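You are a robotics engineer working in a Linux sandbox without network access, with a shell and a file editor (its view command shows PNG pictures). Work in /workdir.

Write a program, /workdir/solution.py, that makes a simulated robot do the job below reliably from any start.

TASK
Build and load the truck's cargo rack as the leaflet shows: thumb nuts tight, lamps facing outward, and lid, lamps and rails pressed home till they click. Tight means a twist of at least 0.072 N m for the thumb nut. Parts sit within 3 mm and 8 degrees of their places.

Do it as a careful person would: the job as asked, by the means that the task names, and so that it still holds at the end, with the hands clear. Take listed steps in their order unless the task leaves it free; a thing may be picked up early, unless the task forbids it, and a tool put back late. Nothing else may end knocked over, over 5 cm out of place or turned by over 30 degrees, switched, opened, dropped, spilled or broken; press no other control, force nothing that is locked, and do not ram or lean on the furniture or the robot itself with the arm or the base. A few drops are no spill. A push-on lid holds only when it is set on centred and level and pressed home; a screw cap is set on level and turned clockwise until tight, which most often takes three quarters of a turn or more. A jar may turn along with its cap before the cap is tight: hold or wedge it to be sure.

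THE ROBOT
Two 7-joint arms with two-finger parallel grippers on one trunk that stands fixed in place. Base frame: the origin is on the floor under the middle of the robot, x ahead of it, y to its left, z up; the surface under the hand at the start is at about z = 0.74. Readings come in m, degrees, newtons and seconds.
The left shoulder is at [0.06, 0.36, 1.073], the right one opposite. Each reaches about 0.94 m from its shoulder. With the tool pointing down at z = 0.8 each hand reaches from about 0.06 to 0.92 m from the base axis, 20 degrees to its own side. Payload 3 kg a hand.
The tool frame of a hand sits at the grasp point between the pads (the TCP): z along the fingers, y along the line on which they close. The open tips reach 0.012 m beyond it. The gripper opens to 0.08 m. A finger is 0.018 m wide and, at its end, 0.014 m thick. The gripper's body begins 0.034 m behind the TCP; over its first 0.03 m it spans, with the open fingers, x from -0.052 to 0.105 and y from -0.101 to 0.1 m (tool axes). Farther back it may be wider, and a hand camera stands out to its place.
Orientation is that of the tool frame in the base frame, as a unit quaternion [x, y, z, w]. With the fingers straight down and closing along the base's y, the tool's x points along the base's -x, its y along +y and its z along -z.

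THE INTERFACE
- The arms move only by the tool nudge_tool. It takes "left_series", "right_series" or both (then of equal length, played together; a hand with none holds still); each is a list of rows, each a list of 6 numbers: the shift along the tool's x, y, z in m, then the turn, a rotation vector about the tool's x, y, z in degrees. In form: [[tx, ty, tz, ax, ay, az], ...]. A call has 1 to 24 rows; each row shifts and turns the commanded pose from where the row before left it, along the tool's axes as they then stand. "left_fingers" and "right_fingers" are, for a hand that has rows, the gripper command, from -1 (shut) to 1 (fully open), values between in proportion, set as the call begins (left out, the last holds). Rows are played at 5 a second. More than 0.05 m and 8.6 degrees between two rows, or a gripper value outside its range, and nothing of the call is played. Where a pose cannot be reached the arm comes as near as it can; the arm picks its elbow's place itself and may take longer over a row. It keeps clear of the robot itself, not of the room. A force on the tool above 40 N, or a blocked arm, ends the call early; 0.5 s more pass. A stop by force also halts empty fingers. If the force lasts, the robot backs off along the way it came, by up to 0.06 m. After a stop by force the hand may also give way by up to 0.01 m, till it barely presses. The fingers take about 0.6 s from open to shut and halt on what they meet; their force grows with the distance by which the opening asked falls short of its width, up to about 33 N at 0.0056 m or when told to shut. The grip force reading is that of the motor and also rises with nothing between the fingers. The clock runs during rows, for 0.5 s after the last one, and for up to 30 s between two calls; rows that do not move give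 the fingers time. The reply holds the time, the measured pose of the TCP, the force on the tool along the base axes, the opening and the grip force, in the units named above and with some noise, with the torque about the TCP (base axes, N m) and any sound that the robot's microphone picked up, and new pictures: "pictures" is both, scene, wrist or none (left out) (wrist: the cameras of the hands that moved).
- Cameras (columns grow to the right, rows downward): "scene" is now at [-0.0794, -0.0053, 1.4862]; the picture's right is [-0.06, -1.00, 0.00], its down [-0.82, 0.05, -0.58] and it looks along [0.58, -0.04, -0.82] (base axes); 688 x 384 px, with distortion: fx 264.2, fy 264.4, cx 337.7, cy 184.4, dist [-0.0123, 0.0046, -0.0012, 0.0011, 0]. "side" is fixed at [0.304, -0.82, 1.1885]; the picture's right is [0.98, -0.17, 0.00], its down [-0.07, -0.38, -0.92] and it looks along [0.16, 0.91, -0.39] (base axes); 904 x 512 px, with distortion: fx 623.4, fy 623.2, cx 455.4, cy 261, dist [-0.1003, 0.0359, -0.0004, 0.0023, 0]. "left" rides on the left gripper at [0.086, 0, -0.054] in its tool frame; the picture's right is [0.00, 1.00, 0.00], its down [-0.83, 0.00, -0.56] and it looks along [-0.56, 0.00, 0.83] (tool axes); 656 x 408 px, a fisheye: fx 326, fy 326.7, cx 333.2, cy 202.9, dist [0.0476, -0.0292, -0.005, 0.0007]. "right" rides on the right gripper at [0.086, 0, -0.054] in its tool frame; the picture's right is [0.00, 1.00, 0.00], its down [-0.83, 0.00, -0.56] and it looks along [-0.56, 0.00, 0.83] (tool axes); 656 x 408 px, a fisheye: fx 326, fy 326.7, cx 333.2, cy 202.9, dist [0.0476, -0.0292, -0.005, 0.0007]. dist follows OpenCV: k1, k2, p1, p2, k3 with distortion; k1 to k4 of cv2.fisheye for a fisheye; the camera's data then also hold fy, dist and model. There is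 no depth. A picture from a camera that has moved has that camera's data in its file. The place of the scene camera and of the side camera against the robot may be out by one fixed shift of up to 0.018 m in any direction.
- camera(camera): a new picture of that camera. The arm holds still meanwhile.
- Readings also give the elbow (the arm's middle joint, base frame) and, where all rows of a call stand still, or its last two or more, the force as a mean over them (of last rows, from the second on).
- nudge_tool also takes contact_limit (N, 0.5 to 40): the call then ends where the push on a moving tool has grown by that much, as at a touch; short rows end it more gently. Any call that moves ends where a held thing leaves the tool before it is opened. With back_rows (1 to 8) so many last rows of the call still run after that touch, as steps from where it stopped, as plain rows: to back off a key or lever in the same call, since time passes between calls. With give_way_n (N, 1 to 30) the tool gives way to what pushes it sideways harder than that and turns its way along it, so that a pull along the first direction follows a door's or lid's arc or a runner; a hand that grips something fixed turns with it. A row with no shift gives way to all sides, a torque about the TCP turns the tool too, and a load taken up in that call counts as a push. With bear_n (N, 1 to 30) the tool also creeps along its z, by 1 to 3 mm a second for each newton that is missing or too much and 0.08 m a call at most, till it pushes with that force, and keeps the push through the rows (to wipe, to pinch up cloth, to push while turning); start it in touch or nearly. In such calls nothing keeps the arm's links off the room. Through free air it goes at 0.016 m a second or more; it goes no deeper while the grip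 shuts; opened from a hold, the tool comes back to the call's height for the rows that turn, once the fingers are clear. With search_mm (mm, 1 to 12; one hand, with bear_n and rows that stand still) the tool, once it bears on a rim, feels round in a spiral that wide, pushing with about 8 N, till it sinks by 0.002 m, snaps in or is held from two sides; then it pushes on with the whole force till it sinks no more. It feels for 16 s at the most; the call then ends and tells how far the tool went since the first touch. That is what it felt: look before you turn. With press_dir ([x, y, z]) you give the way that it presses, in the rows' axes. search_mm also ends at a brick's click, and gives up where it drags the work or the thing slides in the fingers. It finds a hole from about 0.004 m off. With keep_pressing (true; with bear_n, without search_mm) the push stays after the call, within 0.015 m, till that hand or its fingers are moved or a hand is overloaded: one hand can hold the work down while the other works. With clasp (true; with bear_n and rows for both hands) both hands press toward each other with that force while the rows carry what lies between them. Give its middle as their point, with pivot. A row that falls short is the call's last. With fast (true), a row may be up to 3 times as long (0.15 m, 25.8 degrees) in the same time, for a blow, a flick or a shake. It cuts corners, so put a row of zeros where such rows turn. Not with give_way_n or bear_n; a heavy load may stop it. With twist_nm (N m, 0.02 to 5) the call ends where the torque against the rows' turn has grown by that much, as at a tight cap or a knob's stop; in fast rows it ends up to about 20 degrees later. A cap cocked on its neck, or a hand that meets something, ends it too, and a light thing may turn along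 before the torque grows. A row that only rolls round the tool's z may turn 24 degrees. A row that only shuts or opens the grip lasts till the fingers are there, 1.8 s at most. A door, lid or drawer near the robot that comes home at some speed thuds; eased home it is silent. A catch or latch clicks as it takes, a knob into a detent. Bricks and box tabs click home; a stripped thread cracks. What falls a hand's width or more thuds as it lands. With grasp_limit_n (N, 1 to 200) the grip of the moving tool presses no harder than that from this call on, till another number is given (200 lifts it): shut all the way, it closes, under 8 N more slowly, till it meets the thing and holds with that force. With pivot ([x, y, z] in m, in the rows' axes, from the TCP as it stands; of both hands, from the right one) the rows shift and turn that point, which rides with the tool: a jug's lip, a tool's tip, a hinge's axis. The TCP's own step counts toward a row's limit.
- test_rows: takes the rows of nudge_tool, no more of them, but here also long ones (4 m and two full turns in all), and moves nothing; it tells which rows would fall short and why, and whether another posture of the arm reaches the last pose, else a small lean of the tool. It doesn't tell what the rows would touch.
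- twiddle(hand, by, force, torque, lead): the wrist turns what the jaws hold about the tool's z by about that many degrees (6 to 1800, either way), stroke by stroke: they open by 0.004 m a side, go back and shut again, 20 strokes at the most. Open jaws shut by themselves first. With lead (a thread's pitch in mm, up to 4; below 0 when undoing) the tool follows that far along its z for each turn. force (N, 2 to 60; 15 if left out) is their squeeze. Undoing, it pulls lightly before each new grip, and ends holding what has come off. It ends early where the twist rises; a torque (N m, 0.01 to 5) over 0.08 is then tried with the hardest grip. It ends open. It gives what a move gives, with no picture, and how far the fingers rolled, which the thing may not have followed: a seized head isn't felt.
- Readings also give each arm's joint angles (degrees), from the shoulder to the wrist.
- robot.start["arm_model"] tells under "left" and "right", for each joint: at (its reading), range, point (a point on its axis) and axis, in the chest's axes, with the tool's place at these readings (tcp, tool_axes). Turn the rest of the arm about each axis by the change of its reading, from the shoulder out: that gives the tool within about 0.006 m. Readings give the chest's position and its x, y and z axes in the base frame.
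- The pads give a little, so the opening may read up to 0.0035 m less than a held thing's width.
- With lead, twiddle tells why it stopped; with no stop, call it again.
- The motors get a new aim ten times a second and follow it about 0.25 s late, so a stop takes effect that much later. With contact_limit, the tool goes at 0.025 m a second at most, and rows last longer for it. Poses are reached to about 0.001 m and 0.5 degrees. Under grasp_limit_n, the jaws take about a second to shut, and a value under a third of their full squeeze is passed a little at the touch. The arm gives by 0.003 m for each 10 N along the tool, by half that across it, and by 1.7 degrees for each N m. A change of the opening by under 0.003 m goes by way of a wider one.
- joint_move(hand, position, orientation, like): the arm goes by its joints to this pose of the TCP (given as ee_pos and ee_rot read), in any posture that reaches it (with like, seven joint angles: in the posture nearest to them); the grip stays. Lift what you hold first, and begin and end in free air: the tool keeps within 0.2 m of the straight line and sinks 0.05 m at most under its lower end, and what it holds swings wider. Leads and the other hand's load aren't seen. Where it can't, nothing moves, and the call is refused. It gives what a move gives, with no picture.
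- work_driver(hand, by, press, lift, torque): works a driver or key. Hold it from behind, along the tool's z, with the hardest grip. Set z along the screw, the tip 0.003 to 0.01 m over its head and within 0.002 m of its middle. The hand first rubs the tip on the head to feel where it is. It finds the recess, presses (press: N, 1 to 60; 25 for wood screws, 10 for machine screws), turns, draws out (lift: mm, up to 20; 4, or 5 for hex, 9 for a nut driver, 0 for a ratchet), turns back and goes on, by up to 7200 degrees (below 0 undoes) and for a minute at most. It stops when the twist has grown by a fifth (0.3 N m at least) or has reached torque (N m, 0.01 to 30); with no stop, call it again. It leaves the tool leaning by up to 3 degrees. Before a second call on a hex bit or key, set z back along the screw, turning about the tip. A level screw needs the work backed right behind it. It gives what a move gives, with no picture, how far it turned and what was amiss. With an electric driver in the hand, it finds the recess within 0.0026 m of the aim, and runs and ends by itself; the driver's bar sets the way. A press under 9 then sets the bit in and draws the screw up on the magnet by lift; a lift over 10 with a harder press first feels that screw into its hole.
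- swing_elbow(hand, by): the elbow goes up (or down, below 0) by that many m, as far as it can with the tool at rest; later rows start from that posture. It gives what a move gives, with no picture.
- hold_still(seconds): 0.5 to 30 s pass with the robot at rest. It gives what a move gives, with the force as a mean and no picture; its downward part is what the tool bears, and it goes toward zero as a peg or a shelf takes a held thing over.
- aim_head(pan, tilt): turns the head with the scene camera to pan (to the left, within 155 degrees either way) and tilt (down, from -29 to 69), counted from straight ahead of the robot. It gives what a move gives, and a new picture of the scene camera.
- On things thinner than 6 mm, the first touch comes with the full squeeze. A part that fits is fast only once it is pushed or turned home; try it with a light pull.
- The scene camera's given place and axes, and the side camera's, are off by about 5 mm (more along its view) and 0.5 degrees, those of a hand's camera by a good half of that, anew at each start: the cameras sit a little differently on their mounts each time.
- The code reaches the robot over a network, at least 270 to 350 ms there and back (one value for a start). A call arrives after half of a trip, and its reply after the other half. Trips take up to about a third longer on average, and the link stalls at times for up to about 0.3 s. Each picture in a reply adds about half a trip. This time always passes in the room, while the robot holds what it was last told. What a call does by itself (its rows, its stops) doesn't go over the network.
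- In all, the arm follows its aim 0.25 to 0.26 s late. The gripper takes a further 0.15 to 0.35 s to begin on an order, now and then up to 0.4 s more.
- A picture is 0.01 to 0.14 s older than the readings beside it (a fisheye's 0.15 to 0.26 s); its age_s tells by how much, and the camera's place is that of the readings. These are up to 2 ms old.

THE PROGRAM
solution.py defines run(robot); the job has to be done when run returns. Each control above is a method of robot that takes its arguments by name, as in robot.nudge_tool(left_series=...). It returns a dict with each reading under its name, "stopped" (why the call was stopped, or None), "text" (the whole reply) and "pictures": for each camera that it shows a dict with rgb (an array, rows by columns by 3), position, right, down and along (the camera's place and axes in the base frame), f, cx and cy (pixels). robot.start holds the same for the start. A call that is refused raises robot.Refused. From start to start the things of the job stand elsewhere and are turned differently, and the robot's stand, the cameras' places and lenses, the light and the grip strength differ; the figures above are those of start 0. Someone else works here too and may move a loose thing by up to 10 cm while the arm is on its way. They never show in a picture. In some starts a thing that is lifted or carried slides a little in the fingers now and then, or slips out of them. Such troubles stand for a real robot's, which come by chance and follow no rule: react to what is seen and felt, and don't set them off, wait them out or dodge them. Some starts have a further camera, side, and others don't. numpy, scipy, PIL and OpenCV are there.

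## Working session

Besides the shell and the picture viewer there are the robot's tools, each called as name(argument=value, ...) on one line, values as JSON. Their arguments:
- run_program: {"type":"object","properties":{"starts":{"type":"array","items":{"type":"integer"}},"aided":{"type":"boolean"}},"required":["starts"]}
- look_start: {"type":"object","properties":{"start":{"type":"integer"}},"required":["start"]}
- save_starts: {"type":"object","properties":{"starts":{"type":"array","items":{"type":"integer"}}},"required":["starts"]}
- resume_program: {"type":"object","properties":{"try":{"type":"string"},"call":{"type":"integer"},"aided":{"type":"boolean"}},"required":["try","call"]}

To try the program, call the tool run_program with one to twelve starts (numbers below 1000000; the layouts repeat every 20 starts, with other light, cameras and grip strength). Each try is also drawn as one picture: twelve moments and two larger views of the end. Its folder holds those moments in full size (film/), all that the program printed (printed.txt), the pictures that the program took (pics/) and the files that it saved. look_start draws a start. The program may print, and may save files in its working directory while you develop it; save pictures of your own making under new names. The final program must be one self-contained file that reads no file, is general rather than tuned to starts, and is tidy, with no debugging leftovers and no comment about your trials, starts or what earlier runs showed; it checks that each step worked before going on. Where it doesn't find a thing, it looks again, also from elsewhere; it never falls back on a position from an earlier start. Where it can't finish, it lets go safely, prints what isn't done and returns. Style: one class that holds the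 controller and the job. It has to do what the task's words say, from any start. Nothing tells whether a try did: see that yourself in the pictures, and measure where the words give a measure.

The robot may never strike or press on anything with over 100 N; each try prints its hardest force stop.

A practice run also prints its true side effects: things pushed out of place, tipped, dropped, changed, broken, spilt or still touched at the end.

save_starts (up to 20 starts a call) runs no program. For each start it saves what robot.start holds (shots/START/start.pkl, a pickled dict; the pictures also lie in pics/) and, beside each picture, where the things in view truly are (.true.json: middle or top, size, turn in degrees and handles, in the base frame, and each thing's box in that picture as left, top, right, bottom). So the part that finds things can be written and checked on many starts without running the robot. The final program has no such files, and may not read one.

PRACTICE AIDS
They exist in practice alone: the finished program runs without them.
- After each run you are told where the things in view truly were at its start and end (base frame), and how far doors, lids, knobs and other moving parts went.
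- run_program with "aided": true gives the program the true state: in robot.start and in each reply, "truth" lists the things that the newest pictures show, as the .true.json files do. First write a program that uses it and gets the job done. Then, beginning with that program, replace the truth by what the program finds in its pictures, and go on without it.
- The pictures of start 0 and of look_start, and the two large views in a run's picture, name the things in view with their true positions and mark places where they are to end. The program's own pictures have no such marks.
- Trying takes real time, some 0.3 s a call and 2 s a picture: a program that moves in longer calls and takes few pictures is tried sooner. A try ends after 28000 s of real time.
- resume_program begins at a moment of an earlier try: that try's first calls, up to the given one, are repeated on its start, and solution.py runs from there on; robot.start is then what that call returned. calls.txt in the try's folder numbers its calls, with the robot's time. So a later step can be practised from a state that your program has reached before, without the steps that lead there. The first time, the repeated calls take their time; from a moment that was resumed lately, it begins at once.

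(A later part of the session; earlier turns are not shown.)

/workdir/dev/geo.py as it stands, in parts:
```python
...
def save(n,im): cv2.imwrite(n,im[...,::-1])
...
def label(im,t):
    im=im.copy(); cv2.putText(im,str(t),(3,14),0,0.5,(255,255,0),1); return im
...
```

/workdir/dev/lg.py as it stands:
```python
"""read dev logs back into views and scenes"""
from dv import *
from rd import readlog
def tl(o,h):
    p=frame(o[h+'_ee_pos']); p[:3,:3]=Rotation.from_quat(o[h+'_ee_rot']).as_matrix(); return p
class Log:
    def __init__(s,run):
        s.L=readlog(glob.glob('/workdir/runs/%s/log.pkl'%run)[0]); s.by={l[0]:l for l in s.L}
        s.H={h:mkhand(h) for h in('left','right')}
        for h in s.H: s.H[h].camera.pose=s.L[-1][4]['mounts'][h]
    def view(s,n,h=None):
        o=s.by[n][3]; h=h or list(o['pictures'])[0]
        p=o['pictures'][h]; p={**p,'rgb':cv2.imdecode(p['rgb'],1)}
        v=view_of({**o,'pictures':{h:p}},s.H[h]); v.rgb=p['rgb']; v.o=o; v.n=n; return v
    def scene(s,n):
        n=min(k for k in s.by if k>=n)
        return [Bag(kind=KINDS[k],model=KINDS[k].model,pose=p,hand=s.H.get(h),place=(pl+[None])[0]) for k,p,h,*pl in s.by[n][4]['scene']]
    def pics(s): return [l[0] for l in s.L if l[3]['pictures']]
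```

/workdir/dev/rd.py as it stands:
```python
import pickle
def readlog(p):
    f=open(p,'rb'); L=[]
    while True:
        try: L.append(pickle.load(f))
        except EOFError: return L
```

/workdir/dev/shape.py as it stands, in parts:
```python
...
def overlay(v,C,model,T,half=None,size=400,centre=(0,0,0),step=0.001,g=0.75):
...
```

```bash
cd /workdir/dev; python3 - <<'E'
from lg import *
L=Log('012_start24')
o=L.by[170][3]
for t in o['truth'][:3]: print(t)
print([k for k in o if k not in('truth','pictures','text')])
print(L.by[171][3].get('truth',[])[:1])
E
grep -c pop ../runs/012*/trace.txt; grep -h "heard: pop" ../runs/01*/trace.txt | cut -c1-200; python3 sm.py 012_start24 012_start25
```

```text
{'name': 'cargo rack deck', 'centre': [0.42, 0.036, 0.762], 'size': [0.244, 0.156, 0.045], 'yaw': -96.0, 'tilt': 0, 'foot_top_z': [0.74, 0.785]}
{'name': 'sand ladder', 'centre': [0.454, 0.047, 0.764], 'size': [0.104, 0.03, 0.005], 'yaw': -96.0, 'tilt': 0, 'foot_top_z': [0.762, 0.767]}
{'name': 'sand ladder', 'centre': [0.454, 0.047, 0.769], 'size': [0.104, 0.03, 0.005], 'yaw': -96.0, 'tilt': 0, 'foot_top_z': [0.767, 0.772]}
['stopped', 'time', 'left_ee_pos', 'left_ee_rot', 'left_ft_force', 'left_mean force', 'left_moment', 'left_gripper_width', 'left_finger_force', 'left_joint angles', 'left_elbow', 'right_ee_pos', 'right_ee_rot', 'right_ft_force', 'right_mean force', 'right_moment', 'right_gripper_width', 'right_finger_force', 'right_joint angles', 'right_elbow', "right joints allow a turn about the tool's z of", 'chest position', 'chest axes', 'head pan, tilt']
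[{'name': 'cargo rack deck', 'centre': [0.42, 0.036, 0.762], 'size': [0.244, 0.156, 0.045], 'yaw': -96.0, 'tilt': 0, 'foot_top_z': [0.74, 0.785]}]
../runs/012_start24/trace.txt:0
../runs/012_start25/trace.txt:0
../runs/012_start26/trace.txt:3
../runs/012_start27/trace.txt:0
../runs/012_start28/trace.txt:0
../runs/012_start29/trace.txt:6
220 t643/1106 nudge right=2 fingers=-0.55 -> [524.4,-148.9,782.5] F[-0.15,-0.02,0.24] M[0.0,0.02,0.02] w17.2 q3,7=[10,45] | heard: pop
246 t810/1353 nudge right=2 fingers=-0.55 -> [447.5,-184.5,782.0] F[-0.04,-0.13,0.13] M[-0.04,0.01,-0.01] w17.6 q3,7=[120,-22] | heard: pop
271 t912/1509 nudge right=11 picture=wrist -> [572.7,-74.4,816.4] F[0.14,-0.14,-0.43] M[-0.02,0.0,-0.01] w5.9 q3,7=[143,-82] | heard: pop
283 t948/1564 nudge right=15 picture=wrist -> [441.3,-82.3,815.9] F[0.26,-0.32,-0.49] M[-0.02,-0.02,0.02] w5.7 q3,7=[140,-76] | heard: pop
== 012_start24
  7 ladder l c3 L0.77 G-0.7(-0.0,-1.1,0.3) D0.58 H0.51(-0.4,-0.1,-0.1) @-0.2,-0.5,0.4 D0.66 C0.72
 17 ladder l c15 lean L0.78 G-0.8(0.2,-1.1,1.6) D0.70 H0.67(0.2,-0.5,0.1) @0.7,0.7,-2.1 D0.65 C0.46
 26 nut    l c4 L0.58 G-0.7(0.4,0.2,-0.5) D0.66 H0.19(-0.4,-0.4,-0.1) @-0.3,-0.9,-3.8 S2178 D0.64(-0.9,-2.4,-2.0) C0.42
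 75 nut    l c4 L0.61 G-0.9(-0.3,-0.6,0.1) D0.56 H0.27(-0.6,-0.1,0.1) @-0.3,-0.1,-3.7 S2195 D0.67(-3.9,3.2,-6.8) C0.46
124 blue   r c3 L0.70 G0.0(0.9,1.5,-0.1) D0.59(0.7,-0.5,-0.7) H0.26(1.0,0.9,-0.3) @-0.5,-0.1,-9.3 SEARCH[-0.0017,0.0013,-0.0015] @-1.4,1.5,0.2 D0.65 C0.44
135 green  l c2 L0.63 G0.3(1.0,-1.3,-0.8) D0.52 H0.34(-0.3,-0.9,-0.1) @0.2,1.0,-0.2 D0.65 C0.40
145 red c  l c2 L0.70 G0.1(0.1,0.2,-0.8) D0.63 H0.30(-0.5,-0.8,0.0) @-0.0,-0.2,-0.3 D0.67 C0.45
155 box    l c2 L0.35 G0.3(0.7,-1.0,0.9) D0.69 H0.18(1.2,-0.4,-0.7) @-0.8,-0.0,-10.9 SEARCH[-0.0018,0.0069,-0.0083] @5.5,-2.6,-2.3 D0.65(-4.9,-3.5,1.1) C0.33(0.3,0.5,-1.6,-0.2)
165 lid    r c7 L0.77 G-1.2(0.9,-0.4,0.6) D0.57 H0.27(0.5,-0.6,-0.6) @0.5,0.5,-1.1 @-0.3,-0.0,0.2* D0.63 C0.57
176 chest  r c8 !!176 tool chest the hand fell short of its goal D0.56
185 chest  r c8 L0.64 G-0.4(-0.6,0.4,0.5) D0.50(-1.3,-0.0,0.1) H0.11(-0.2,-0.8,-0.2) @-0.4,-0.3,-0.4 D0.66 C0.58
196 exting r c1 L0.58 G-0.9(-0.5,-0.5,-1.6) D0.60 H0.30(-0.5,0.0,0.1) @-0.1,-0.2,-9.5 SEARCH[-0.0044,0.0042,-0.0011] @-6.3,-1.4,2.0 D0.66(-2.8,-2.5,-1.6) C0.41
206 bottle r c0 L0.59 G-0.4(0.9,1.4,-0.3) D0.66 H0.32(-0.1,-0.4,-0.1) @-0.3,-0.5,-0.2 D0.63 C0.45(0.5,1.6,1.6,0.0)
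215 lamp   r c3 L0.61 G-1.2(-0.2,0.8,-1.6) D0.59 H0.49(-0.4,-0.0,-0.1) @-0.1,0.9,-7.0 SEARCH[-0.0003,-0.0009,-0.0065] @-0.1,0.0,-0.1* D0.64(0.6,-1.4,0.3) C0.53
225 lamp   r c3 L0.56 G-1.5(0.4,0.2,0.4) D0.45 H0.45(-0.7,-0.2,-0.0) @-0.6,-0.1,0.1* D0.63 C0.54
234 lamp   r c3 L0.55(-1.3,-1.1,-0.8) G-1.3(-1.1,0.2,1.1) D0.55 H0.45(-0.3,-0.1,-0.0) @0.7,-0.2,-6.9 @1.2,0.5,0.4* D0.64 C0.47
244 lamp   r c9 L0.65 G-1.0(-0.4,-0.7,-2.4) D0.48 H0.42(-0.5,-0.2,-0.1) @-0.1,-0.8,-7.2 SEARCH[-0.0008,-0.0004,-0.0064] @-0.2,-0.4,0.3* D0.62 C0.44
254 rail   r c0 L0.44(2.0,-0.3,-0.2) G0.1(0.6,0.4,-0.3) D0.49 H0.35(-0.3,-0.9,0.1) @-0.9,0.2,-5.5 @-1.2,0.0,1.0* D0.61 C0.51
264 rail   l c8 L0.48(1.3,-0.1,-0.1) G0.2(0.1,-0.8,1.4) D0.60 H0.35(0.7,-1.3,0.3) @0.6,-0.0,-5.7 @0.3,0.2,0.9* D0.64 C0.48
== 012_start25
  7 ladder l c3 L0.74(0.4,1.3,-0.1) G-0.6(0.5,0.1,-1.2) D0.61 H0.54(0.2,0.1,-0.1) @-0.7,0.8,0.1 D0.57 C0.74
 17 ladder l c12 lean L0.75(0.5,1.3,-0.0) G-1.1(-0.9,0.2,-0.4) D0.62 H0.56(0.3,-0.2,-0.2) @5.2,1.6,-16.5 SEARCH[0.0017,-0.0016,-0.0016] @-0.0,3.1,-2.2 D0.57(-0.2,2.9,-0.2) C0.47
 27 nut    l c4 L0.58 G-0.9(0.7,0.2,-1.1) D0.55 H0.28(-0.7,-0.0,0.2) @-1.0,0.8,-11.2 SEARCH[-0.0013,-0.0001,-0.0018] @-0.1,-1.7,-2.4 S1554 D0.56(-1.7,-5.4,-5.2) C0.40
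 70 nut    l c4 L0.65 G-0.5(-0.1,-0.3,1.8) D0.55 H0.24(-0.8,-0.0,0.1) @-0.1,0.3,-4.4 S2177 D0.59 C0.51
119 blue   l c1 L0.57(2.2,-0.9,-0.1) G-0.3(0.5,0.6,-0.1) D0.52 H0.30(-0.1,-0.2,0.2) @1.2,0.3,-8.5 SEARCH[-0.0007,0.0003,0.0] @0.5,-1.0,0.2 D0.55(-2.0,-1.5,-0.5) C0.39(-0.8,-0.3,1.9,-1.1)
129 green  l c2 L0.63 G0.1(-0.5,2.3,-1.2) D0.51 H0.33(-0.2,-0.6,-0.0) @0.0,-0.1,-0.6 D0.53 C0.34
138 red c  l c2 L0.65 G0.0(0.7,-0.4,-1.6) D0.61 H0.33(-0.3,-0.7,-0.1) @0.4,0.5,-9.3 SEARCH[-0.0001,0.0002,-0.0001] @-0.1,0.3,-0.5 D0.64(-0.2,-1.4,-0.7) C0.39
149 box    r c2 L0.42(1.6,-0.3,0.7) G0.2(0.7,0.2,0.3) D0.48 H0.22(0.6,-0.3,0.4) @-0.6,0.8,-6.0 SEARCH[-0.0001,-0.0012,-0.0055] @0.4,0.9,-0.2 D0.53 C0.35(0.4,0.9,-1.5,0.4)
160 lid    r c7 L0.76 G-36.2(-0.4,0.1,-0.6) !!163 lid the fingers did not get the lid D0.47(1.4,0.9,0.2) [found lid 0.7401 [0.405 -0.243 0.74] 161]
172 lid    r c7 L0.75 G-0.9(-0.1,0.2,-0.2) D0.46 H0.24(0.8,-0.5,-0.5) @-0.1,-0.2,-1.6 @-0.5,-0.8,-0.3* D0.54 C0.56
183 chest  r c8 L0.57(-0.6,1.7,0.0) G-0.4(-0.3,-0.7,-2.6) D0.46 H0.19(0.8,-0.8,-0.4) @0.6,-0.2,-1.1 D0.52 C0.66(-0.5,-1.6,1.9,0.1)
192 exting r c1 L0.48(-1.7,0.9,4.8) G-1.1(-0.4,-0.6,0.7) D0.48 H0.32(-0.4,0.1,0.0) @-0.2,0.2,0.8 D0.53 C0.38
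201 bottle r c0 L0.51 G-0.4(0.6,0.2,0.1) D0.57 H0.29(-1.1,-0.1,-0.1) @0.3,-0.3,-6.8 SEARCH[-0.0086,0.0021,0.0001] @-1.0,8.1,0.4 D0.55(2.9,-6.1,-2.9) C0.40(1.4,0.1,2.4,0.1)
211 lamp   r c3 L0.51(-0.6,1.6,-0.6) G-1.3(1.4,0.4,-1.9) D0.47 H0.48(-0.4,-0.0,-0.1) @-0.2,1.0,-7.0 SEARCH[0.0,-0.001,-0.0067] @-0.7,-0.1,-0.2* D0.54 C0.47
221 lamp   r c3 L0.57 G-1.2(0.5,0.1,-0.8) D0.41 H0.43(-0.4,0.0,-0.2) @0.6,-0.9,-6.9 @-0.2,0.0,0.6* D0.50 C0.44(0.3,-0.1,-1.5,1.2)
231 lamp   r c3 L0.56 G-1.5(-0.5,-1.1,-3.5) D0.49 H0.41(-0.2,-0.2,-0.1) @0.2,1.0,-7.5 SEARCH[0.0001,-0.0011,-0.0068] @-0.0,0.0,0.0* D0.50 C0.43
241 lamp   l c2 L0.57 G-1.5(-0.6,1.0,-1.6) D0.43 H0.44(-0.4,-0.1,-0.0) @-0.9,-0.2,-6.0 @-1.2,-0.1,0.1* D0.48 C0.46
252 rail   l c0 L0.49(1.1,1.3,-0.0) G0.0(0.1,0.2,-1.3) D0.43 H0.32(-0.5,-0.9,0.5) @0.4,0.1,0.7* D0.48 C0.41
261 rail   l c6 L0.51(0.1,1.8,-0.1) G0.0(0.0,0.4,1.2) D0.51 H0.39(-0.6,-1.2,0.6) @-0.1,-0.6,-0.2* D0.54 C0.52
```

```bash
cd /workdir/dev; python3 sm.py 012_start26 012_start29 | cut -c1-230; sed -n '/^7[5-9] /,/^8[1] /p' ../runs/012_start29/trace.txt | cut -c1-400
```

```text
== 012_start26
  7 ladder l c3 L0.77 G-1.1(0.3,1.0,-0.1) D0.60 H0.51(-0.6,0.0,0.2) @-0.5,-1.4,-0.0 D0.61 C0.72
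 17 ladder l c6 L0.76 G-0.7(-0.1,-0.1,1.5) D0.60 H0.53(-0.5,2.7,-0.0) @0.2,0.2,-0.0 D0.61 C0.51
 26 nut    l c4 L0.64 G-1.0(-0.2,-0.1,-0.2) D0.55 H0.29(-0.4,-0.1,0.0) @0.5,0.8,-4.8 S2177 D0.67(-1.2,-1.4,-3.5) C0.39
 75 nut    l c4 L0.65 G-1.1(0.2,0.5,2.3) D0.52 H0.28(-0.8,-0.1,0.1) @-0.2,0.2,-4.5 S2181 D0.64(-3.8,1.0,-6.2) C0.49
124 blue   l c1 L0.64 G-0.3(1.6,-0.4,-0.7) D0.58 H0.28(-0.0,-0.5,0.1) @0.6,-0.2,-0.2 D0.62 C0.45
133 green  l c2 L0.58 G0.0(0.1,1.0,0.3) D0.61 H0.39(-0.9,-0.4,0.2) @0.1,-0.8,-9.3 SEARCH[0.0002,0.0004,0.0] @0.6,-0.6,-0.4 D0.61(-0.5,-0.7,-0.7) C0.39
144 red c  l c2 L0.65 G0.3(0.9,1.4,-2.0) D0.54 H0.40(-0.8,-0.2,0.0) @-1.2,-0.2,-0.2 D0.64 C0.52
153 box    l c1 L0.34 G0.1(0.5,1.3,-0.1) D0.66 H0.29(-0.4,0.1,-0.3) @0.1,0.4,0.2 D0.62 C0.31(-0.6,0.1,-2.1,0.4)
162 lid    r c8 L0.75 G-1.2(0.7,-1.6,1.6) D0.52 H0.28(0.3,-0.2,-0.5) @-0.8,1.2,-3.8 SEARCH[-0.0021,0.0028,0.0001] @-3.0,3.2,-0.7 @-2.8,3.0,0.2* D0.62(-1.9,-2.5,-0.6) C0.53
174 chest  r c8 L0.59 G-0.6(-0.2,-0.7,-2.4) D0.46 H0.33(0.4,-0.2,0.1) @0.9,0.3,-0.8 D0.66 C0.55(0.4,-0.1,1.9,-0.3)
183 exting r c1 L0.51 G-0.7(0.2,0.8,1.6) D0.54 H0.35(-0.2,0.1,0.0) @-0.5,0.3,0.2 D0.52 C0.48
192 bottle r c0 L0.56 G-0.4(-0.5,-0.6,-0.3) D0.59 H0.31(-0.7,0.1,-0.3) @0.0,-1.0,-7.2 SEARCH[-0.0065,0.0016,0.0] @-0.2,6.2,0.2 D0.62(2.0,-6.0,-1.0) C0.46(-0.5,1.1,2.4,1.7)
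202 lamp   r c3 L0.55 G-1.4(1.9,1.3,-2.0) D0.57 H0.52(0.4,0.1,-0.2) @-1.2,-0.2,-7.4 SEARCH[0.0003,-0.0001,-0.0062] @-1.0,0.2,-0.4* D0.64 C0.50
212 lamp   r c3 L0.61 G-1.5(0.9,-0.0,0.5) D0.51 H0.49(-0.1,0.1,-0.1) @-1.4,0.5,-6.9 @-1.1,-0.2,-0.0* !!221 lamp the hand fell short of its goal D0.52
230 lamp   r c9 L0.45 G-1.6(-0.2,-0.4,-0.7) D0.16 !!235 lamp the deck is not where it was
236 lamp   l c4 !!237 lamp the hand fell short of its goal D0.53(0.4,0.8,-0.9) [found lamp 0.2769 [0.539 -0.12 0.74] 92.53]
250 lamp   l c3 !!251 lamp the hand fell short of its goal
252 lamp   l c2 !!252 lamp the hand fell short of its goal D0.51 [found lamp 0.5522 [0.178 0.302 0.74] 89.57]
261 lamp   l c6 !!262 lamp the hand fell short of its goal
== 012_start29
  7 ladder l c3 L0.77 G-0.9(-0.3,0.7,-0.9) D0.58 H0.46(-0.3,0.1,0.1) @0.7,-0.4,-22.0 SEARCH[0.0019,0.0047,-0.0009] @4.0,2.0,1.3 D0.47(-3.5,0.6,-1.2) C0.66(1.6,-0.4,-0.1,-0.6)
 18 ladder l c13 L0.74 G-0.9(-1.0,0.5,-0.7) D0.60 H0.45(-0.5,0.1,-0.1) @0.9,1.0,-3.8 D0.65 C0.44
 27 nut    l c4 L0.62 G-1.0(0.2,-0.3,0.2) D0.59 H0.19(-0.6,-0.3,-0.1) @-0.9,0.3,-4.7 S2181 D0.61(-2.8,-2.9,-3.0) C0.38
 76 nut    l c4 L0.61 G-0.9(-0.2,0.6,0.7) !!80 thumb nut stopped in row 9 (left hand): the held thing left the tool;  D0.63
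 89 nut    l c4 L0.33 G0.4(-0.5,-0.3,0.1) D0.56 H0.17(-1.0,-0.2,0.1) @-0.0,0.9,-10.7 SEARCH[0.0069,0.0039,-0.0086] @4.4,7.6,-1.8 !!105 thumb nut the nut is not on its stud
106 blue   l c0 L0.61 G-0.3(0.8,0.4,-0.1) D0.21(-6.7,0.3,1.3) !!110 blue can the deck is not where it was D0.44(-6.4,16.9,0.8) [found thumb nut 0.2335 [0.49 -0.08 0.74] 2.12]
121 blue   l c0 L0.62 G-0.2(0.6,0.0,-0.4) D0.56 H0.29(-0.1,-0.3,0.1) @-0.4,0.7,-0.2 D0.64 C0.41
131 green  l c2 L0.63 G0.2(-0.0,0.1,-0.2) D0.53 H0.35(-0.8,-0.3,0.1) @-0.3,0.3,-0.2 D0.61 C0.36
140 red c  r c2 L0.61 G0.1(-0.7,0.1,-0.9) D0.53 H0.31(-0.1,-0.1,-0.2) @0.3,-0.3,-0.2 D0.62 C0.41
150 box    r c1 L0.36 G0.1(0.0,0.0,-0.4) D0.54 H0.23(-0.2,0.1,0.3) @0.1,0.5,-0.4 D0.55 C0.36
159 lid    r c5 lean L0.71 G-0.6(-0.1,0.3,-1.1) D0.54 H0.28(0.7,-0.0,-0.5) @-0.1,-0.3,-0.1* D0.54 C0.56
168 chest  r c7 L0.57 G-21.5(-0.4,0.6,-0.7) !!171 tool chest the fingers did not get the tool chest D0.56 [found thumb nut 0.2065 [0.588 0.297 0.74] 131.4] [found tool chest 0.5659 [0.471 -0.393 0.74] 46.89]
180 chest  r c5 L0.52 G-0.4(0.2,-0.2,-0.6) D0.51 H0.26(0.8,-0.2,-0.1) @-0.6,0.4,-0.4 D0.62 C0.58(0.5,0.5,3.0,-0.0)
190 exting r c1 L0.46 G-0.8(0.2,-0.3,-0.3) D0.51 H0.26(-0.2,0.3,-0.1) @-0.4,0.3,0.7 D0.56 C0.41
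199 bottle r c0 L0.54 G-0.4(-0.2,0.3,-1.1) D0.59 H0.18(0.4,0.7,-0.1) @-0.0,-0.2,-8.1 SEARCH[-0.0035,0.0005,-0.0005] @-0.0,2.9,-1.2 D0.59(0.6,-3.8,0.1) C0.38(-0.8,0.0,1.7,1.7)
209 lamp   r c3 L0.57 G-1.1(-0.8,1.0,-2.3) D0.60 H0.50(-0.2,0.0,-0.1) @-0.7,-0.3,-0.2* D0.61 C0.54
218 lamp   r c3 L0.60 G-1.4(-0.6,-0.5,0.1) D0.47 H0.50(0.5,0.2,-0.2) @-0.1,-0.1,-0.3* D0.55 C0.48
227 lamp   r c3 L0.62 G-1.3(0.8,0.1,-0.4) D0.55 H0.46(-0.3,0.1,-0.1) @-0.1,-0.1,-0.2* D0.59 C0.51
237 lamp   r c2 L0.60 G-1.4(0.7,-0.7,-0.1) D0.46 H0.48(-0.1,0.2,-0.2) @-0.2,0.0,-6.0 @-0.5,-0.2,0.4* D0.59 C0.54
248 rail   r c0 L0.45(1.4,0.0,-0.2) G0.1(0.2,-0.3,-2.5) D0.49 H0.40(-0.5,-1.5,0.5) @-1.0,-0.1,-6.8 @-1.0,-0.4,-0.6* !!257 rail the hand fell short of its goal D0.49 [found thumb nut 0.2201 [0.588 0.295 0.74] 145.5]
266 rail   r c0 L0.51 G0.4(0.7,-0.0,0.5) D0.38(0.2,9.8,-0.5) H0.41(0.3,-0.3,-0.1) @0.2,0.0,-9.0 SEARCH[-0.0001,-0.0004,-0.0066] @0.6,-0.2,-2.2* @0.5,-0.7,-2.1* @0.4,-1.3,-1.9* !!278 rail the hand fell short of its goal
75 t232/613 nudge left=6 picture=wrist -> [523.8,-35.3,865.3] F[0.05,0.37,0.24] M[0.0,0.01,-0.01] w25.6 q3,7=[26,-74]
      ## deck 0.6129 [-2.82 -2.88 0.108 0.01 0.06 -2.99]
      ## check 0.3786 [0.04 -0.453 -0.784 0.03 0.00 0.571]
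      ## PART thumb nut left 4.142 [0.521 0.105 0.74] [0.00 0 60]
76 t244/627 nudge left=9 fast=True picture=wrist fingers=-0.2 -> [520.2,106.3,865.4] F[-0.01,0.03,-0.04] M[0.0,-0.01,-0.01] w31.7 q3,7=[14,-27]
      ## look 0.6096 [-0.399 -0.04 -0.00 0.00 0.00 -0.00]
77 t245/628 nudge left=3 -> [519.0,105.6,808.2] F[0.3,0.1,-0.2] M[0.01,-0.02,0.02] w31.7 q3,7=[12,-24]
78 t248/629 nudge left=11 contact=3 -> [519.9,105.5,756.9] F[-0.1,-1.1,0.0] M[0.01,0.01,0.02] w31.7 q3,7=[9,-22]
79 t250/630 nudge left=2 fingers=-1.0 -> [519.6,105.1,756.9] F[-0.18,-0.11,-0.04] M[-0.02,-0.02,0.0] w20.9 q3,7=[9,-22]
      ## grip -0.9 [-0.193 0.561 0.73 -0.04 0.157 0.211]
80 t253/633 nudge left=17 picture=wrist -> [519.0,59.5,864.9] F[-0.3,-1.6,0.1] M[0.09,-0.06,0.0] w0.3 q3,7=[17,-28] | stopped in row 9 (left hand): the held thing left the tool; the commanded pose is now the measured one
      ## SETBACK thumb nut stopped in row 9 (left hand): the held thing left the tool; the commanded pose is now the measured one
81 t254/634 nudge left=2 fingers=-0.87 -> [519.7,62.5,864.7] F[-0.05,0.06,0.06] M[0.01,0.03,0.01] w6.0 q3,7=[16,-28]
```

```bash
cd /workdir/dev; python3 - <<'E'
from lg import *
L=Log('012_start29')
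for n in (76,80,83,84,85,86,87,88,89,93,105,106,110,120):
    print(n,[(t['centre'],t['tilt'],t['foot_top_z'],t['size']) for t in L.by[n][3].get('truth',[]) if 'nut' in t['name']])
print(L.by[80][3]['text'][-600:])
ims=[label(cv2.resize(gam(L.view(n).rgb,0.75),None,fx=1,fy=1),str(n)) for n in (80,89)]
save('/workdir/v/a.png',np.hstack(ims))
E
```

```text
76 [([0.524, -0.035, 0.78], 0, [0.772, 0.788], [0.022, 0.022, 0.016]), ([0.521, 0.106, 0.748], 0, [0.74, 0.756], [0.022, 0.022, 0.016])]
80 [([0.524, -0.035, 0.78], 0, [0.772, 0.788], [0.022, 0.022, 0.016]), ([0.518, 0.105, 0.75], 50, [0.734, 0.766], [0.022, 0.022, 0.016])]
83 [([0.524, -0.035, 0.78], 0, [0.772, 0.788], [0.022, 0.022, 0.016]), ([0.518, 0.105, 0.75], 50, [0.734, 0.766], [0.022, 0.022, 0.016])]
84 [([0.524, -0.035, 0.78], 0, [0.772, 0.788], [0.022, 0.022, 0.016]), ([0.518, 0.105, 0.75], 50, [0.734, 0.766], [0.022, 0.022, 0.016])]
85 [([0.524, -0.035, 0.78], 0, [0.772, 0.788], [0.022, 0.022, 0.016]), ([0.518, 0.105, 0.75], 50, [0.734, 0.766], [0.022, 0.022, 0.016])]
86 [([0.524, -0.035, 0.78], 0, [0.772, 0.788], [0.022, 0.022, 0.016]), ([0.518, 0.105, 0.75], 50, [0.734, 0.766], [0.022, 0.022, 0.016])]
87 [([0.524, -0.035, 0.78], 0, [0.772, 0.788], [0.022, 0.022, 0.016]), ([0.518, 0.105, 0.75], 50, [0.734, 0.766], [0.022, 0.022, 0.016])]
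88 [([0.524, -0.035, 0.78], 0, [0.772, 0.788], [0.022, 0.022, 0.016]), ([0.518, 0.105, 0.75], 50, [0.734, 0.766], [0.022, 0.022, 0.016])]
89 [([0.524, -0.035, 0.78], 0, [0.772, 0.788], [0.022, 0.022, 0.016]), ([0.518, 0.105, 0.75], 50, [0.734, 0.766], [0.022, 0.022, 0.016])]
93 [([0.524, -0.035, 0.78], 0, [0.772, 0.788], [0.022, 0.022, 0.016]), ([0.518, 0.105, 0.75], 51, [0.734, 0.766], [0.022, 0.022, 0.016])]
105 [([0.541, -0.028, 0.78], 0, [0.772, 0.788], [0.022, 0.022, 0.016]), ([0.523, -0.106, 0.783], 90, [0.769, 0.796], [0.022, 0.022, 0.016])]
106 [([0.541, -0.028, 0.78], 0, [0.772, 0.788], [0.022, 0.022, 0.016]), ([0.487, -0.084, 0.765], 90, [0.749, 0.78], [0.022, 0.022, 0.016])]
110 [([0.541, -0.028, 0.78], 0, [0.772, 0.788], [0.022, 0.022, 0.016]), ([0.487, -0.084, 0.765], 90, [0.749, 0.78], [0.022, 0.022, 0.016])]
120 [([0.541, -0.028, 0.78], 0, [0.772, 0.788], [0.022, 0.022, 0.016]), ([0.487, -0.084, 0.765], 90, [0.749, 0.78], [0.022, 0.022, 0.016])]
, -0.4808, 0.9992]
right_ee_rot: [0.0, 1.0, 0.001, -0.001]
right_ft_force: [0.1, -0.9, -1.2]
right_moment: [0.02, 0.0, 0.04]
right_gripper_width: 0.08
right_finger_force: 0.1
right_joint angles: [-11.4, -36.4, -11.2, 163.6, -8.4, 52.6, -15.3]
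right_elbow: [-0.0629, -0.3527, 1.3751]
left joints allow a turn about the tool's z of: [210.0, -190.0]
chest position: [-0.0002, -0.0008, 1.0732]
chest axes: [[1.0, -0.0001, 0.0], [0.0001, 1.0, 0.0007], [0.0, -0.0007, 1.0]]
head pan, tilt: [-12.8, 53.1]
stopped in row 9 (left hand): the held thing left the tool; the commanded pose is now the measured oneTraceback (most recent call last):
  File "<stdin>", line 6, in <module>
  File "/workdir/dev/lg.py", line 12, in view
    o=s.by[n][3]; h=h or list(o['pictures'])[0]
                         ~~~~~~~~~~~~~~~~~~~^^^
IndexError: list index out of range
```

View /workdir/v/a.png

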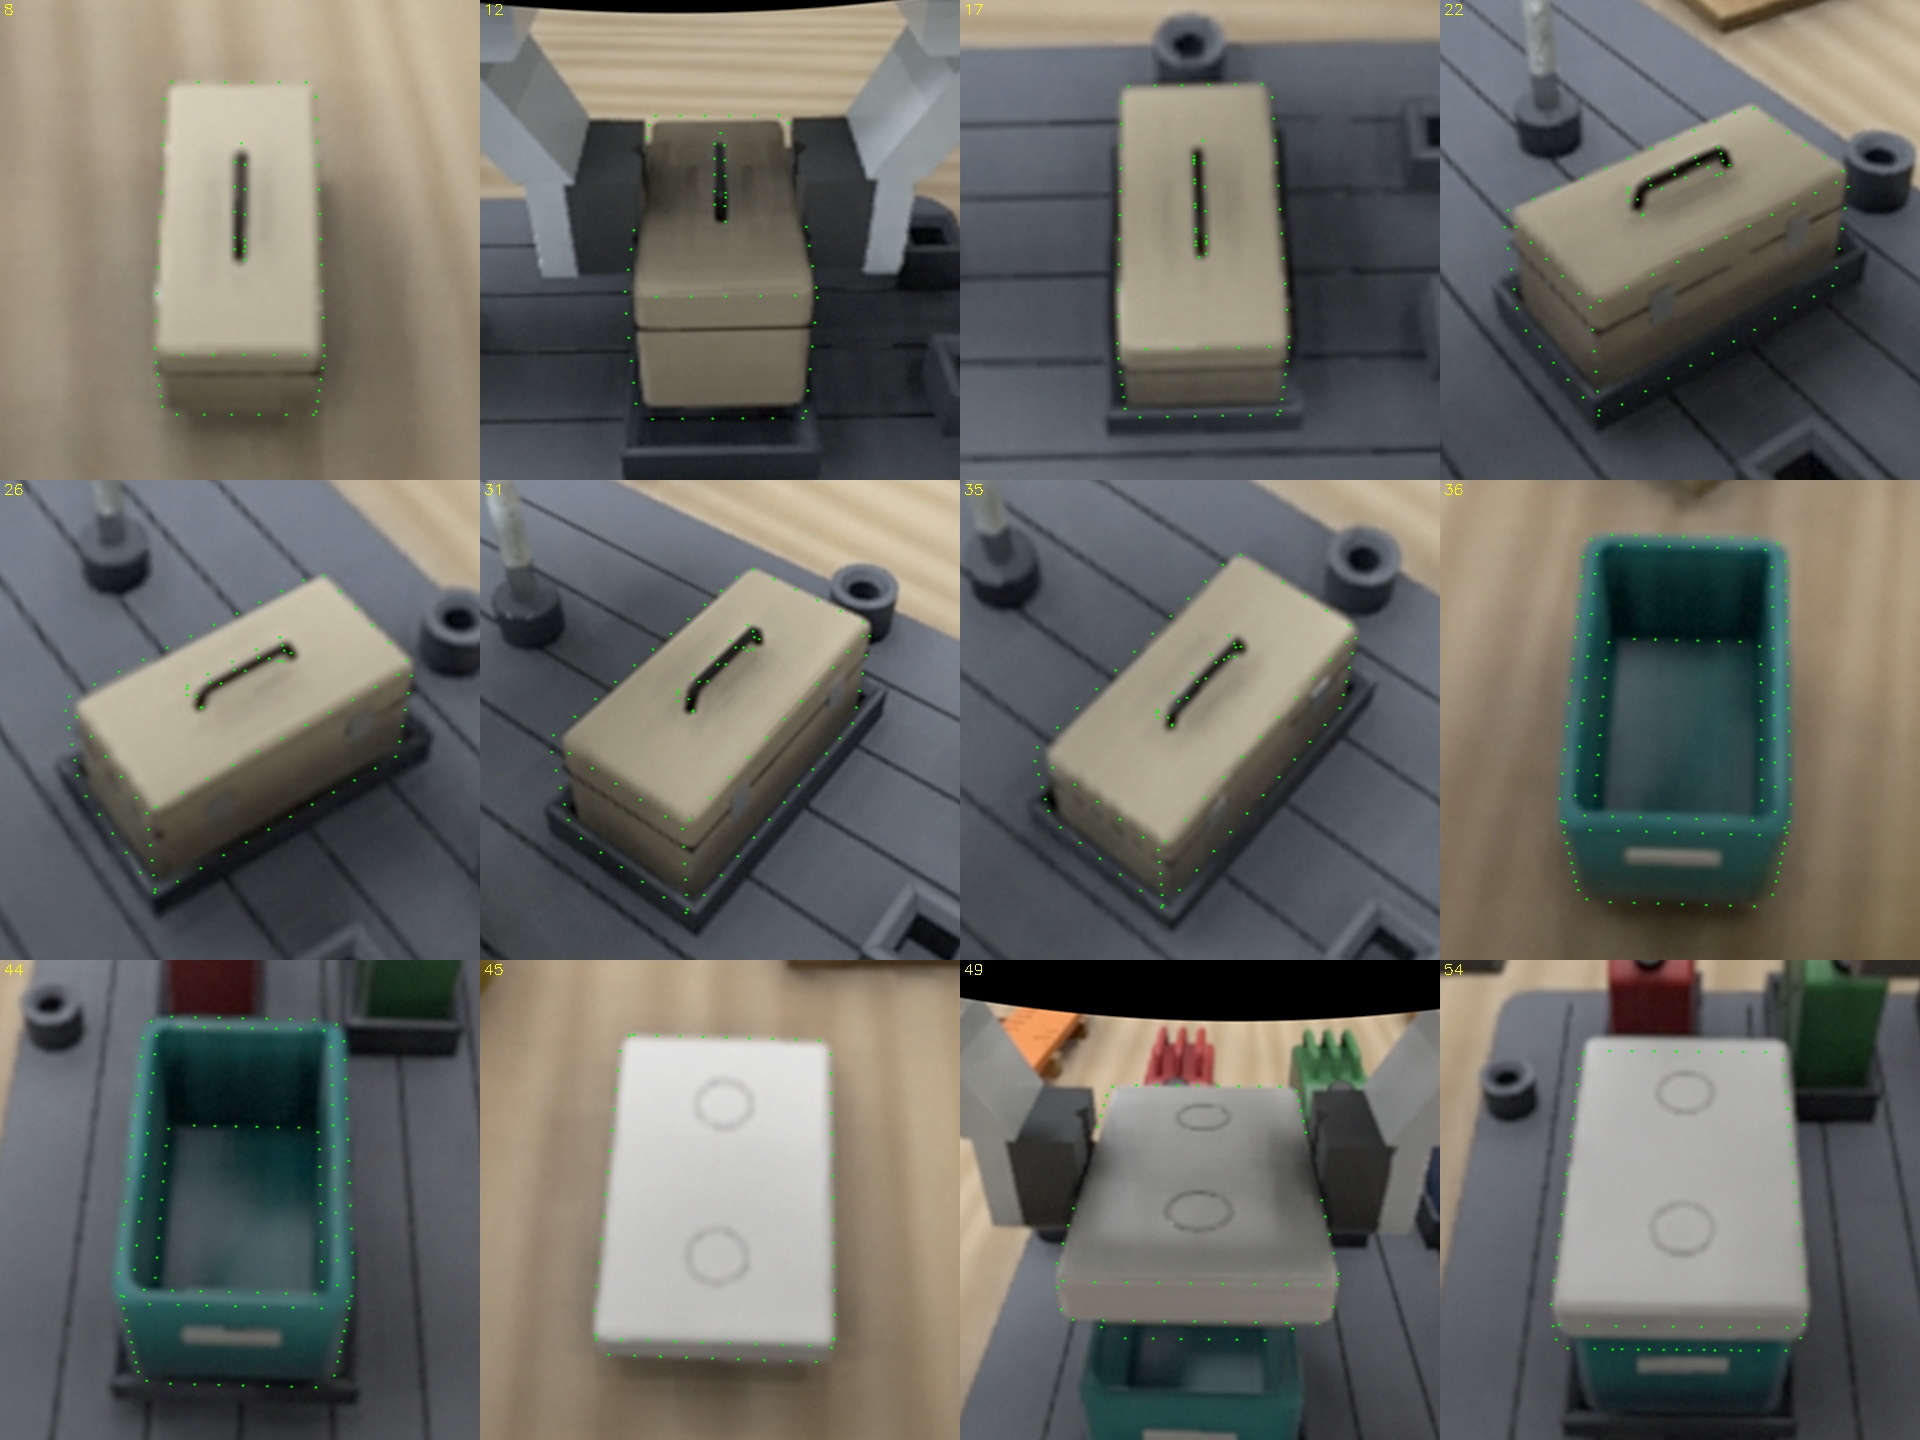

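```bash
cd /workdir/dev; sed -n '/^2[0-9] /,/^70 /p' ../runs/012_start25/trace.txt | cut -c1-250 | awk 'NR<=34 || NR>56' | head -64; python3 - <<'E'
from lg import *
L=Log('012_start25')
for n in (16,26,31,69,74,118,269):
    print(n,[(t['name'][:4],t['centre'],t['tilt'],t['foot_top_z']) for t in L.by[n][3].get('truth',[]) if ('nut' in t['name'] or 'ladder' in t['name']) and t['centre'][2]>0.76])
E
```

```text
20 t87/426 nudge left=2 fingers=-1.0 -> [376.2,265.3,760.2] F[-0.06,-0.14,0.28] M[-0.03,0.01,-0.01] w28.9 q3,7=[124,-116]
      ## grip -1.1 [-0.919 0.154 -0.423 0.298 -0.135 -0.03]
21 t92/433 nudge left=18 picture=wrist -> [484.7,55.5,806.5] F[-0.14,-0.28,-0.37] M[-0.01,0.0,0.03] w28.9 q3,7=[116,-86]
      ## at [7.59 0.394 -28.2 0.02 0.04 0.09] 
      ## deck 0.6173 [0.255 -0.05 0.111 0.00 -0.00 0.07]
      ## held 0.5605 [0.263 -0.04 -0.166 0.06 -0.24 -0.02]
22 t94/434 nudge left=2 -> [484.9,55.4,798.7] F[1.3,-0.8,-1.0] M[0.0,-0.02,0.03] w28.9 q3,7=[117,-86]
23 t95/437 nudge left=5 contact=5 -> [485.9,55.6,794.5] F[-0.1,0.7,-0.8] M[0.0,0.0,-0.02] w28.9 q3,7=[117,-87] | stopped in row 3 (left hand): CONTACT
      ## at [5.16 1.63 -16.5 0.07 -0.197 0.136] 
24 t113/462 nudge left=2 bear_n=8 press_d=[-0.26,0.0,0.97] search_=4 -> [487.3,54.3,779.3] F[-1.03,0.29,7.3] M[-0.01,0.0,-0.02] w28.9 q3,7=[120,-86] | the left tool went since the first touch: [0.0017, -0.0016, -0.0016]
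      ## at [-0.01 3.09 -2.19 -0.448 -0.0989 -0.26] 
25 t116/465 nudge left=2 fingers=-0.15 -> [487.2,54.3,779.7] F[-0.27,0.04,0.15] M[0.0,0.0,-0.02] w34.1 q3,7=[120,-86]
26 t118/468 nudge left=6 picture=wrist -> [487.3,52.1,861.6] F[-0.25,0.18,0.09] M[-0.02,-0.02,-0.01] w34.1 q3,7=[109,-84]
      ## deck 0.5655 [-0.153 2.86 -0.05 0.00 -0.00 -0.244]
      ## check 0.472 [-0.252 0.457 0.579 -0.00 -0.07 -0.109]
      ## PART thumb nut left 3.617 [0.453 0.226 0.74] [0.00 0 60]
27 t122/476 nudge left=8 fast=True picture=wrist fingers=-0.2 -> [452.0,223.3,863.5] F[-0.12,0.24,0.0] M[-0.02,0.03,-0.01] w32.1 q3,7=[96,-81]
      ## look 0.5772 [-0.721 0.359 -0.00 -0.00 0.00 0.00]
28 t124/477 nudge left=3 -> [452.2,225.7,807.1] F[-1.3,0.1,0.3] M[0.02,0.0,0.0] w32.1 q3,7=[111,-87]
29 t127/479 nudge left=11 contact=3 -> [452.8,225.2,754.8] F[-1.1,-0.2,1.0] M[0.0,-0.01,0.03] w32.1 q3,7=[121,-92]
30 t129/481 nudge left=2 fingers=-1.0 -> [452.7,225.1,754.8] F[0.09,-0.01,-0.06] M[-0.01,0.0,-0.01] w20.9 q3,7=[121,-92]
      ## grip -0.9 [0.73 0.185 -1.07 -0.155 -0.05 -0.08]
31 t133/489 nudge left=16 picture=wrist -> [489.2,88.7,811.9] F[0.17,-0.27,-0.48] M[-0.05,0.0,0.01] w20.9 q3,7=[116,-75]
      ## at [-0.451 -0.69 -24.9 -0.02 -0.239 -0.02] 
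      ## deck 0.5523 [-0.324 0.192 0.05 -0.00 -0.00 -0.05]
      ## held 0.2765 [-0.667 0.02 -0.01 -0.02 0.182 -0.00]
32 t135/493 nudge left=2 -> [489.8,90.1,802.2] F[-0.3,-0.5,0.0] M[0.01,-0.01,0.02] w20.9 q3,7=[117,-76]
33 t136/494 nudge left=4 contact=5 -> [490.7,89.8,798.2] F[0.6,-0.2,-0.1] M[-0.01,0.0,0.02] w20.9 q3,7=[118,-76] | stopped in row 3 (left hand): CONTACT
      ## at [-0.97 0.802 -11.2 -0.05 -0.06 -0.08] 
34 t154/534 nudge left=2 bear_n=8 press_d=[0.0,-0.0,1.0] search_=4 -> [488.1,89.4,789.4] F[-0.09,0.18,7.26] M[0.02,0.03,-0.05] w20.9 q3,7=[119,-75] | the left tool went since the first touch: [-0.0013, -0.0001, -0.0018]
      ## at [-0.141 -1.7 -2.41 -0.269 -0.19 -1.06] 
35 t156/537 nudge left=2 fingers=-0.28 -> [488.2,89.5,789.4] F[0.01,-0.05,0.19] M[0.0,0.0,0.02] w28.7 q3,7=[119,-75]
      ## sweep -62.52 45.48 -206.5
36 t158/538 nudge left=2 -> [486.4,90.4,787.5] F[0.6,0.4,-0.4] M[0.02,0.01,0.02] w28.7 q3,7=[119,-76]
59 t212/598 nudge left=1 -> [486.3,90.0,784.6] F[-0.3,-0.4,0.9] M[0.01,-0.02,0.0] w21.4 q3,7=[114,30]
60 t216/607 nudge left=13 twist_n=0.1 -> [486.9,89.8,784.3] F[0.5,0.3,0.4] M[-0.04,0.0,0.0] w21.1 q3,7=[131,-173] | stopped in row 13 (left hand): the torque grew by the amount asked; the commanded pose is now the measured one
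61 t220/617 nudge left=12 twist_n=0.14 -> [487.1,89.9,784.1] F[0.8,1.0,0.5] M[0.05,-0.06,0.03] w21.1 q3,7=[134,-195]
62 t223/620 nudge left=11 fingers=-0.28 -> [487.1,89.7,784.8] F[-0.4,-0.3,0.3] M[0.02,0.0,0.04] w29.2 q3,7=[114,31]
63 t224/622 nudge left=2 fingers=-1.0 -> [486.3,89.8,784.4] F[-0.66,0.29,0.74] M[-0.01,0.0,0.01] w21.1 q3,7=[114,30]
64 t226/625 nudge left=1 -> [486.7,89.8,784.4] F[-3.9,0.6,2.8] M[0.01,-0.03,-0.01] w21.1 q3,7=[114,30]
65 t228/629 nudge left=13 twist_n=0.1 -> [487.8,90.1,784.3] F[0.5,-0.3,0.3] M[-0.01,-0.02,-0.02] w21.1 q3,7=[118,-49] | stopped in row 5 (left hand): the torque grew by the amount asked; the commanded pose is now the measured one
66 t231/636 nudge left=12 twist_n=0.14 -> [488.2,90.0,784.3] F[-0.5,0.7,-0.2] M[0.03,-0.03,-0.01] w21.1 q3,7=[119,-60] | stopped in row 7 (left hand): the torque grew by the amount asked; the commanded pose is now the measured one
67 t232/639 nudge left=12 twist_n=0.14 -> [488.3,90.0,784.3] F[-0.6,0.3,1.1] M[0.03,0.0,-0.03] w21.1 q3,7=[120,-63] | stopped in row 3 (left hand): the torque grew by the amount asked; the commanded pose is now the measured one
      ## screwed 1554 
68 t234/642 nudge left=2 fingers=-0.36 -> [488.3,90.0,784.4] F[-0.36,0.03,0.33] M[-0.06,0.04,0.01] w26.5 q3,7=[120,-63]
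69 t236/645 nudge left=6 picture=wrist -> [488.5,90.0,863.3] F[-0.06,0.23,0.3] M[0.02,0.0,0.04] w26.5 q3,7=[107,-58]
      ## deck 0.5606 [-1.72 -5.44 -0.06 0.01 -0.03 -5.2]
      ## check 0.395 [0.43 -0.207 0.783 0.02 0.02 1.72]
      ## PART thumb nut left 3.63 [0.582 0.39 0.74] [0.00 0 30]
70 t248/660 nudge left=12 fast=True picture=wrist fingers=-0.2 -> [582.2,388.9,865.2] F[-0.11,0.19,0.42] M[0.01,-0.02,0.02] w32.0 q3,7=[107,-71]
16 [('sand', [0.485, 0.054, 0.764], 0, [0.762, 0.767])]
26 [('sand', [0.487, 0.054, 0.764], 0, [0.762, 0.767]), ('sand', [0.487, 0.054, 0.769], 0, [0.767, 0.772])]
31 [('sand', [0.487, 0.054, 0.764], 0, [0.762, 0.767]), ('sand', [0.487, 0.054, 0.769], 0, [0.767, 0.772]), ('thum', [0.489, 0.09, 0.805], 0, [0.797, 0.813])]
69 [('sand', [0.483, 0.053, 0.764], 0, [0.762, 0.767]), ('sand', [0.484, 0.053, 0.769], 0, [0.767, 0.772]), ('thum', [0.489, 0.089, 0.781], 0, [0.773, 0.789])]
74 [('sand', [0.483, 0.053, 0.764], 0, [0.762, 0.767]), ('sand', [0.484, 0.053, 0.769], 0, [0.767, 0.772]), ('thum', [0.477, 0.018, 0.805], 0, [0.797, 0.813]), ('thum', [0.489, 0.089, 0.781], 0, [0.773, 0.789])]
118 [('sand', [0.484, 0.053, 0.764], 0, [0.762, 0.767]), ('sand', [0.484, 0.054, 0.769], 0, [0.767, 0.772]), ('thum', [0.478, 0.018, 0.78], 0, [0.772, 0.788]), ('thum', [0.489, 0.089, 0.781], 0, [0.773, 0.789])]
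269 [('sand', [0.474, 0.051, 0.764], 0, [0.762, 0.767]), ('sand', [0.474, 0.052, 0.769], 0, [0.767, 0.772]), ('thum', [0.465, 0.017, 0.78], 0, [0.772, 0.788]), ('thum', [0.483, 0.087, 0.781], 0, [0.773, 0.789])]
```

```bash
cd /workdir/dev; sed -n '/^159 /,/^163 /p' ../runs/012_start24/trace.txt | cut -c1-250; sed -n '/^200 /,/^204 /p' ../runs/012_start24/trace.txt | cut -c1-250;  sed -n '/^11 /,/^15 /p' ../runs/012_start29/trace.txt | cut -c1-250; python3 - <<'E'
from lg import *
ims=[]
for run,n in (('012_start24',159),('012_start24',200),('012_start29',11),('012_start24',128),('012_start25',205),('012_start25',31)):
    L=Log(run); v=L.view(n); sc=L.scene(n+1); held=[t for t in sc if t.hand is not None]
    ims.append(label(overlay(v,[*held,sc[0]],half=0.05,size=600,scene=[*v.fingers,*sc],step=0.0015),run+' %d'%n))
save('/workdir/v/a.png',np.vstack([np.hstack(ims[:3]),np.hstack(ims[3:])]))
E
```

```text
159 t462/866 nudge left=19 fast=True picture=wrist -> [394.1,65.2,797.9] F[0.1,0.04,-0.51] M[-0.01,0.01,-0.02] w33.6 q3,7=[122,-99]
      ## at [-1.02 -1.43 -17.9 0.174 -0.06 -0.153] 
      ## deck 0.6922 [0.601 -0.07 0.01 -0.01 -0.01 -0.103]
      ## held 0.1769 [1.17 0.333 -0.443 0.146 -0.733 1.8]
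160 t464/869 nudge left=2 -> [394.9,62.9,790.7] F[-0.7,0.1,4.1] M[-0.1,0.04,-0.04] w33.6 q3,7=[123,-97]
161 t466/870 nudge left=3 contact=5 -> [395.0,63.4,790.5] F[2.3,-0.3,1.1] M[-0.03,-0.08,-0.05] w33.6 q3,7=[124,-98] | stopped in row 2 (left hand): CONTACT
      ## at [-0.849 -0.01 -10.9 -0.129 -0.111 0.162] 
162 t483/896 nudge left=2 bear_n=8 press_d=[-0.01,-0.01,1.0] search_=4 -> [393.1,70.1,781.9] F[0.18,0.0,7.41] M[-0.02,0.01,-0.07] w33.6 q3,7=[126,-103] | the left tool went since the first touch: [-0.0018, 0.0069, -0.0083]
      ## at [5.52 -2.56 -2.26 0.502 -2.17 0.41] 
163 t485/898 nudge left=2 fingers=-0.07 -> [392.9,69.9,782.0] F[-0.05,-0.15,0.13] M[-0.01,0.01,-0.03] w37.6 q3,7=[126,-102]
200 t630/1065 nudge right=19 fast=True picture=wrist -> [381.4,-33.1,807.1] F[0.04,0.05,-0.21] M[0.02,0.0,0.0] w12.9 q3,7=[-37,-123]
      ## at [1.86 0.0968 -23.5 -0.09 0.178 0.216] 
      ## deck 0.6023 [0.526 0.01 0.209 0.00 0.01 -0.05]
      ## held 0.2985 [-0.537 -0.07 0.02 0.193 0.06 0.07]
201 t631/1067 nudge right=2 -> [380.1,-31.9,797.6] F[0.2,-0.3,-0.5] M[0.01,0.0,0.01] w12.9 q3,7=[-35,-124]
202 t633/1069 nudge right=4 contact=5 -> [380.3,-32.5,793.4] F[0.1,-0.2,-0.1] M[0.05,0.0,0.02] w12.9 q3,7=[-34,-125] | stopped in row 3 (right hand): CONTACT
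      ## at [-0.126 -0.23 -9.54 0.09 0.245 0.232] 
203 t651/1099 nudge right=2 bear_n=8 press_d=[-0.0,-0.0,1.0] search_=4 -> [376.0,-27.9,781.9] F[-0.35,-0.56,7.51] M[0.01,0.08,0.02] w12.8 q3,7=[-28,-125] | the right tool went since the first touch: [-0.0044, 0.0042, -0.0011]
      ## at [-6.29 -1.44 1.97 -0.08 -0.299 -0.24] 
204 t653/1101 nudge right=2 fingers=-0.55 -> [375.9,-28.1,781.9] F[-0.15,-0.1,0.23] M[-0.02,0.01,0.0] w17.6 q3,7=[-28,-124]
11 t64/405 nudge left=2 fingers=-1.0 -> [409.9,106.9,757.8] F[0.18,0.2,0.13] M[-0.01,0.03,-0.03] w29.1 q3,7=[6,-45]
      ## grip -0.9 [-0.35 0.698 -0.869 0.00 0.162 0.01]
12 t69/410 nudge left=18 picture=wrist -> [523.0,-75.0,804.6] F[-0.27,0.18,-0.35] M[0.0,-0.01,0.0] w29.1 q3,7=[11,-39]
      ## at [0.133 -0.34 -34.8 -0.08 0.08 0.05] 
      ## deck 0.5792 [-0.185 -0.539 0.113 -0.00 0.01 -0.05]
      ## held 0.4609 [-0.298 -0.07 0.123 -0.168 0.135 0.03]
13 t70/412 nudge left=2 -> [522.2,-74.6,795.9] F[0.4,0.3,-0.3] M[0.0,-0.01,0.01] w29.1 q3,7=[11,-39]
14 t72/414 nudge left=6 contact=5 -> [522.5,-73.9,792.0] F[0.0,0.2,-0.2] M[-0.01,0.02,0.0] w29.1 q3,7=[11,-39] | stopped in row 3 (left hand): CONTACT
      ## at [0.74 -0.436 -22 -0.25 0.202 0.04] 
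15 t90/440 nudge left=2 bear_n=8 press_d=[-0.0,-0.0,1.0] search_=4 -> [524.8,-70.7,768.7] F[-0.77,-0.17,7.21] M[-0.1,0.04,0.34] w29.1 q3,7=[11,-41] | the left tool went since the first touch: [0.0019, 0.0047, -0.0009]Traceback (most recent call last):
  File "<stdin>", line 4, in <module>
  File "/workdir/dev/lg.py", line 12, in view
    o=s.by[n][3]; h=h or list(o['pictures'])[0]
                         ~~~~~~~~~~~~~~~~~~~^^^
IndexError: list index out of range
```

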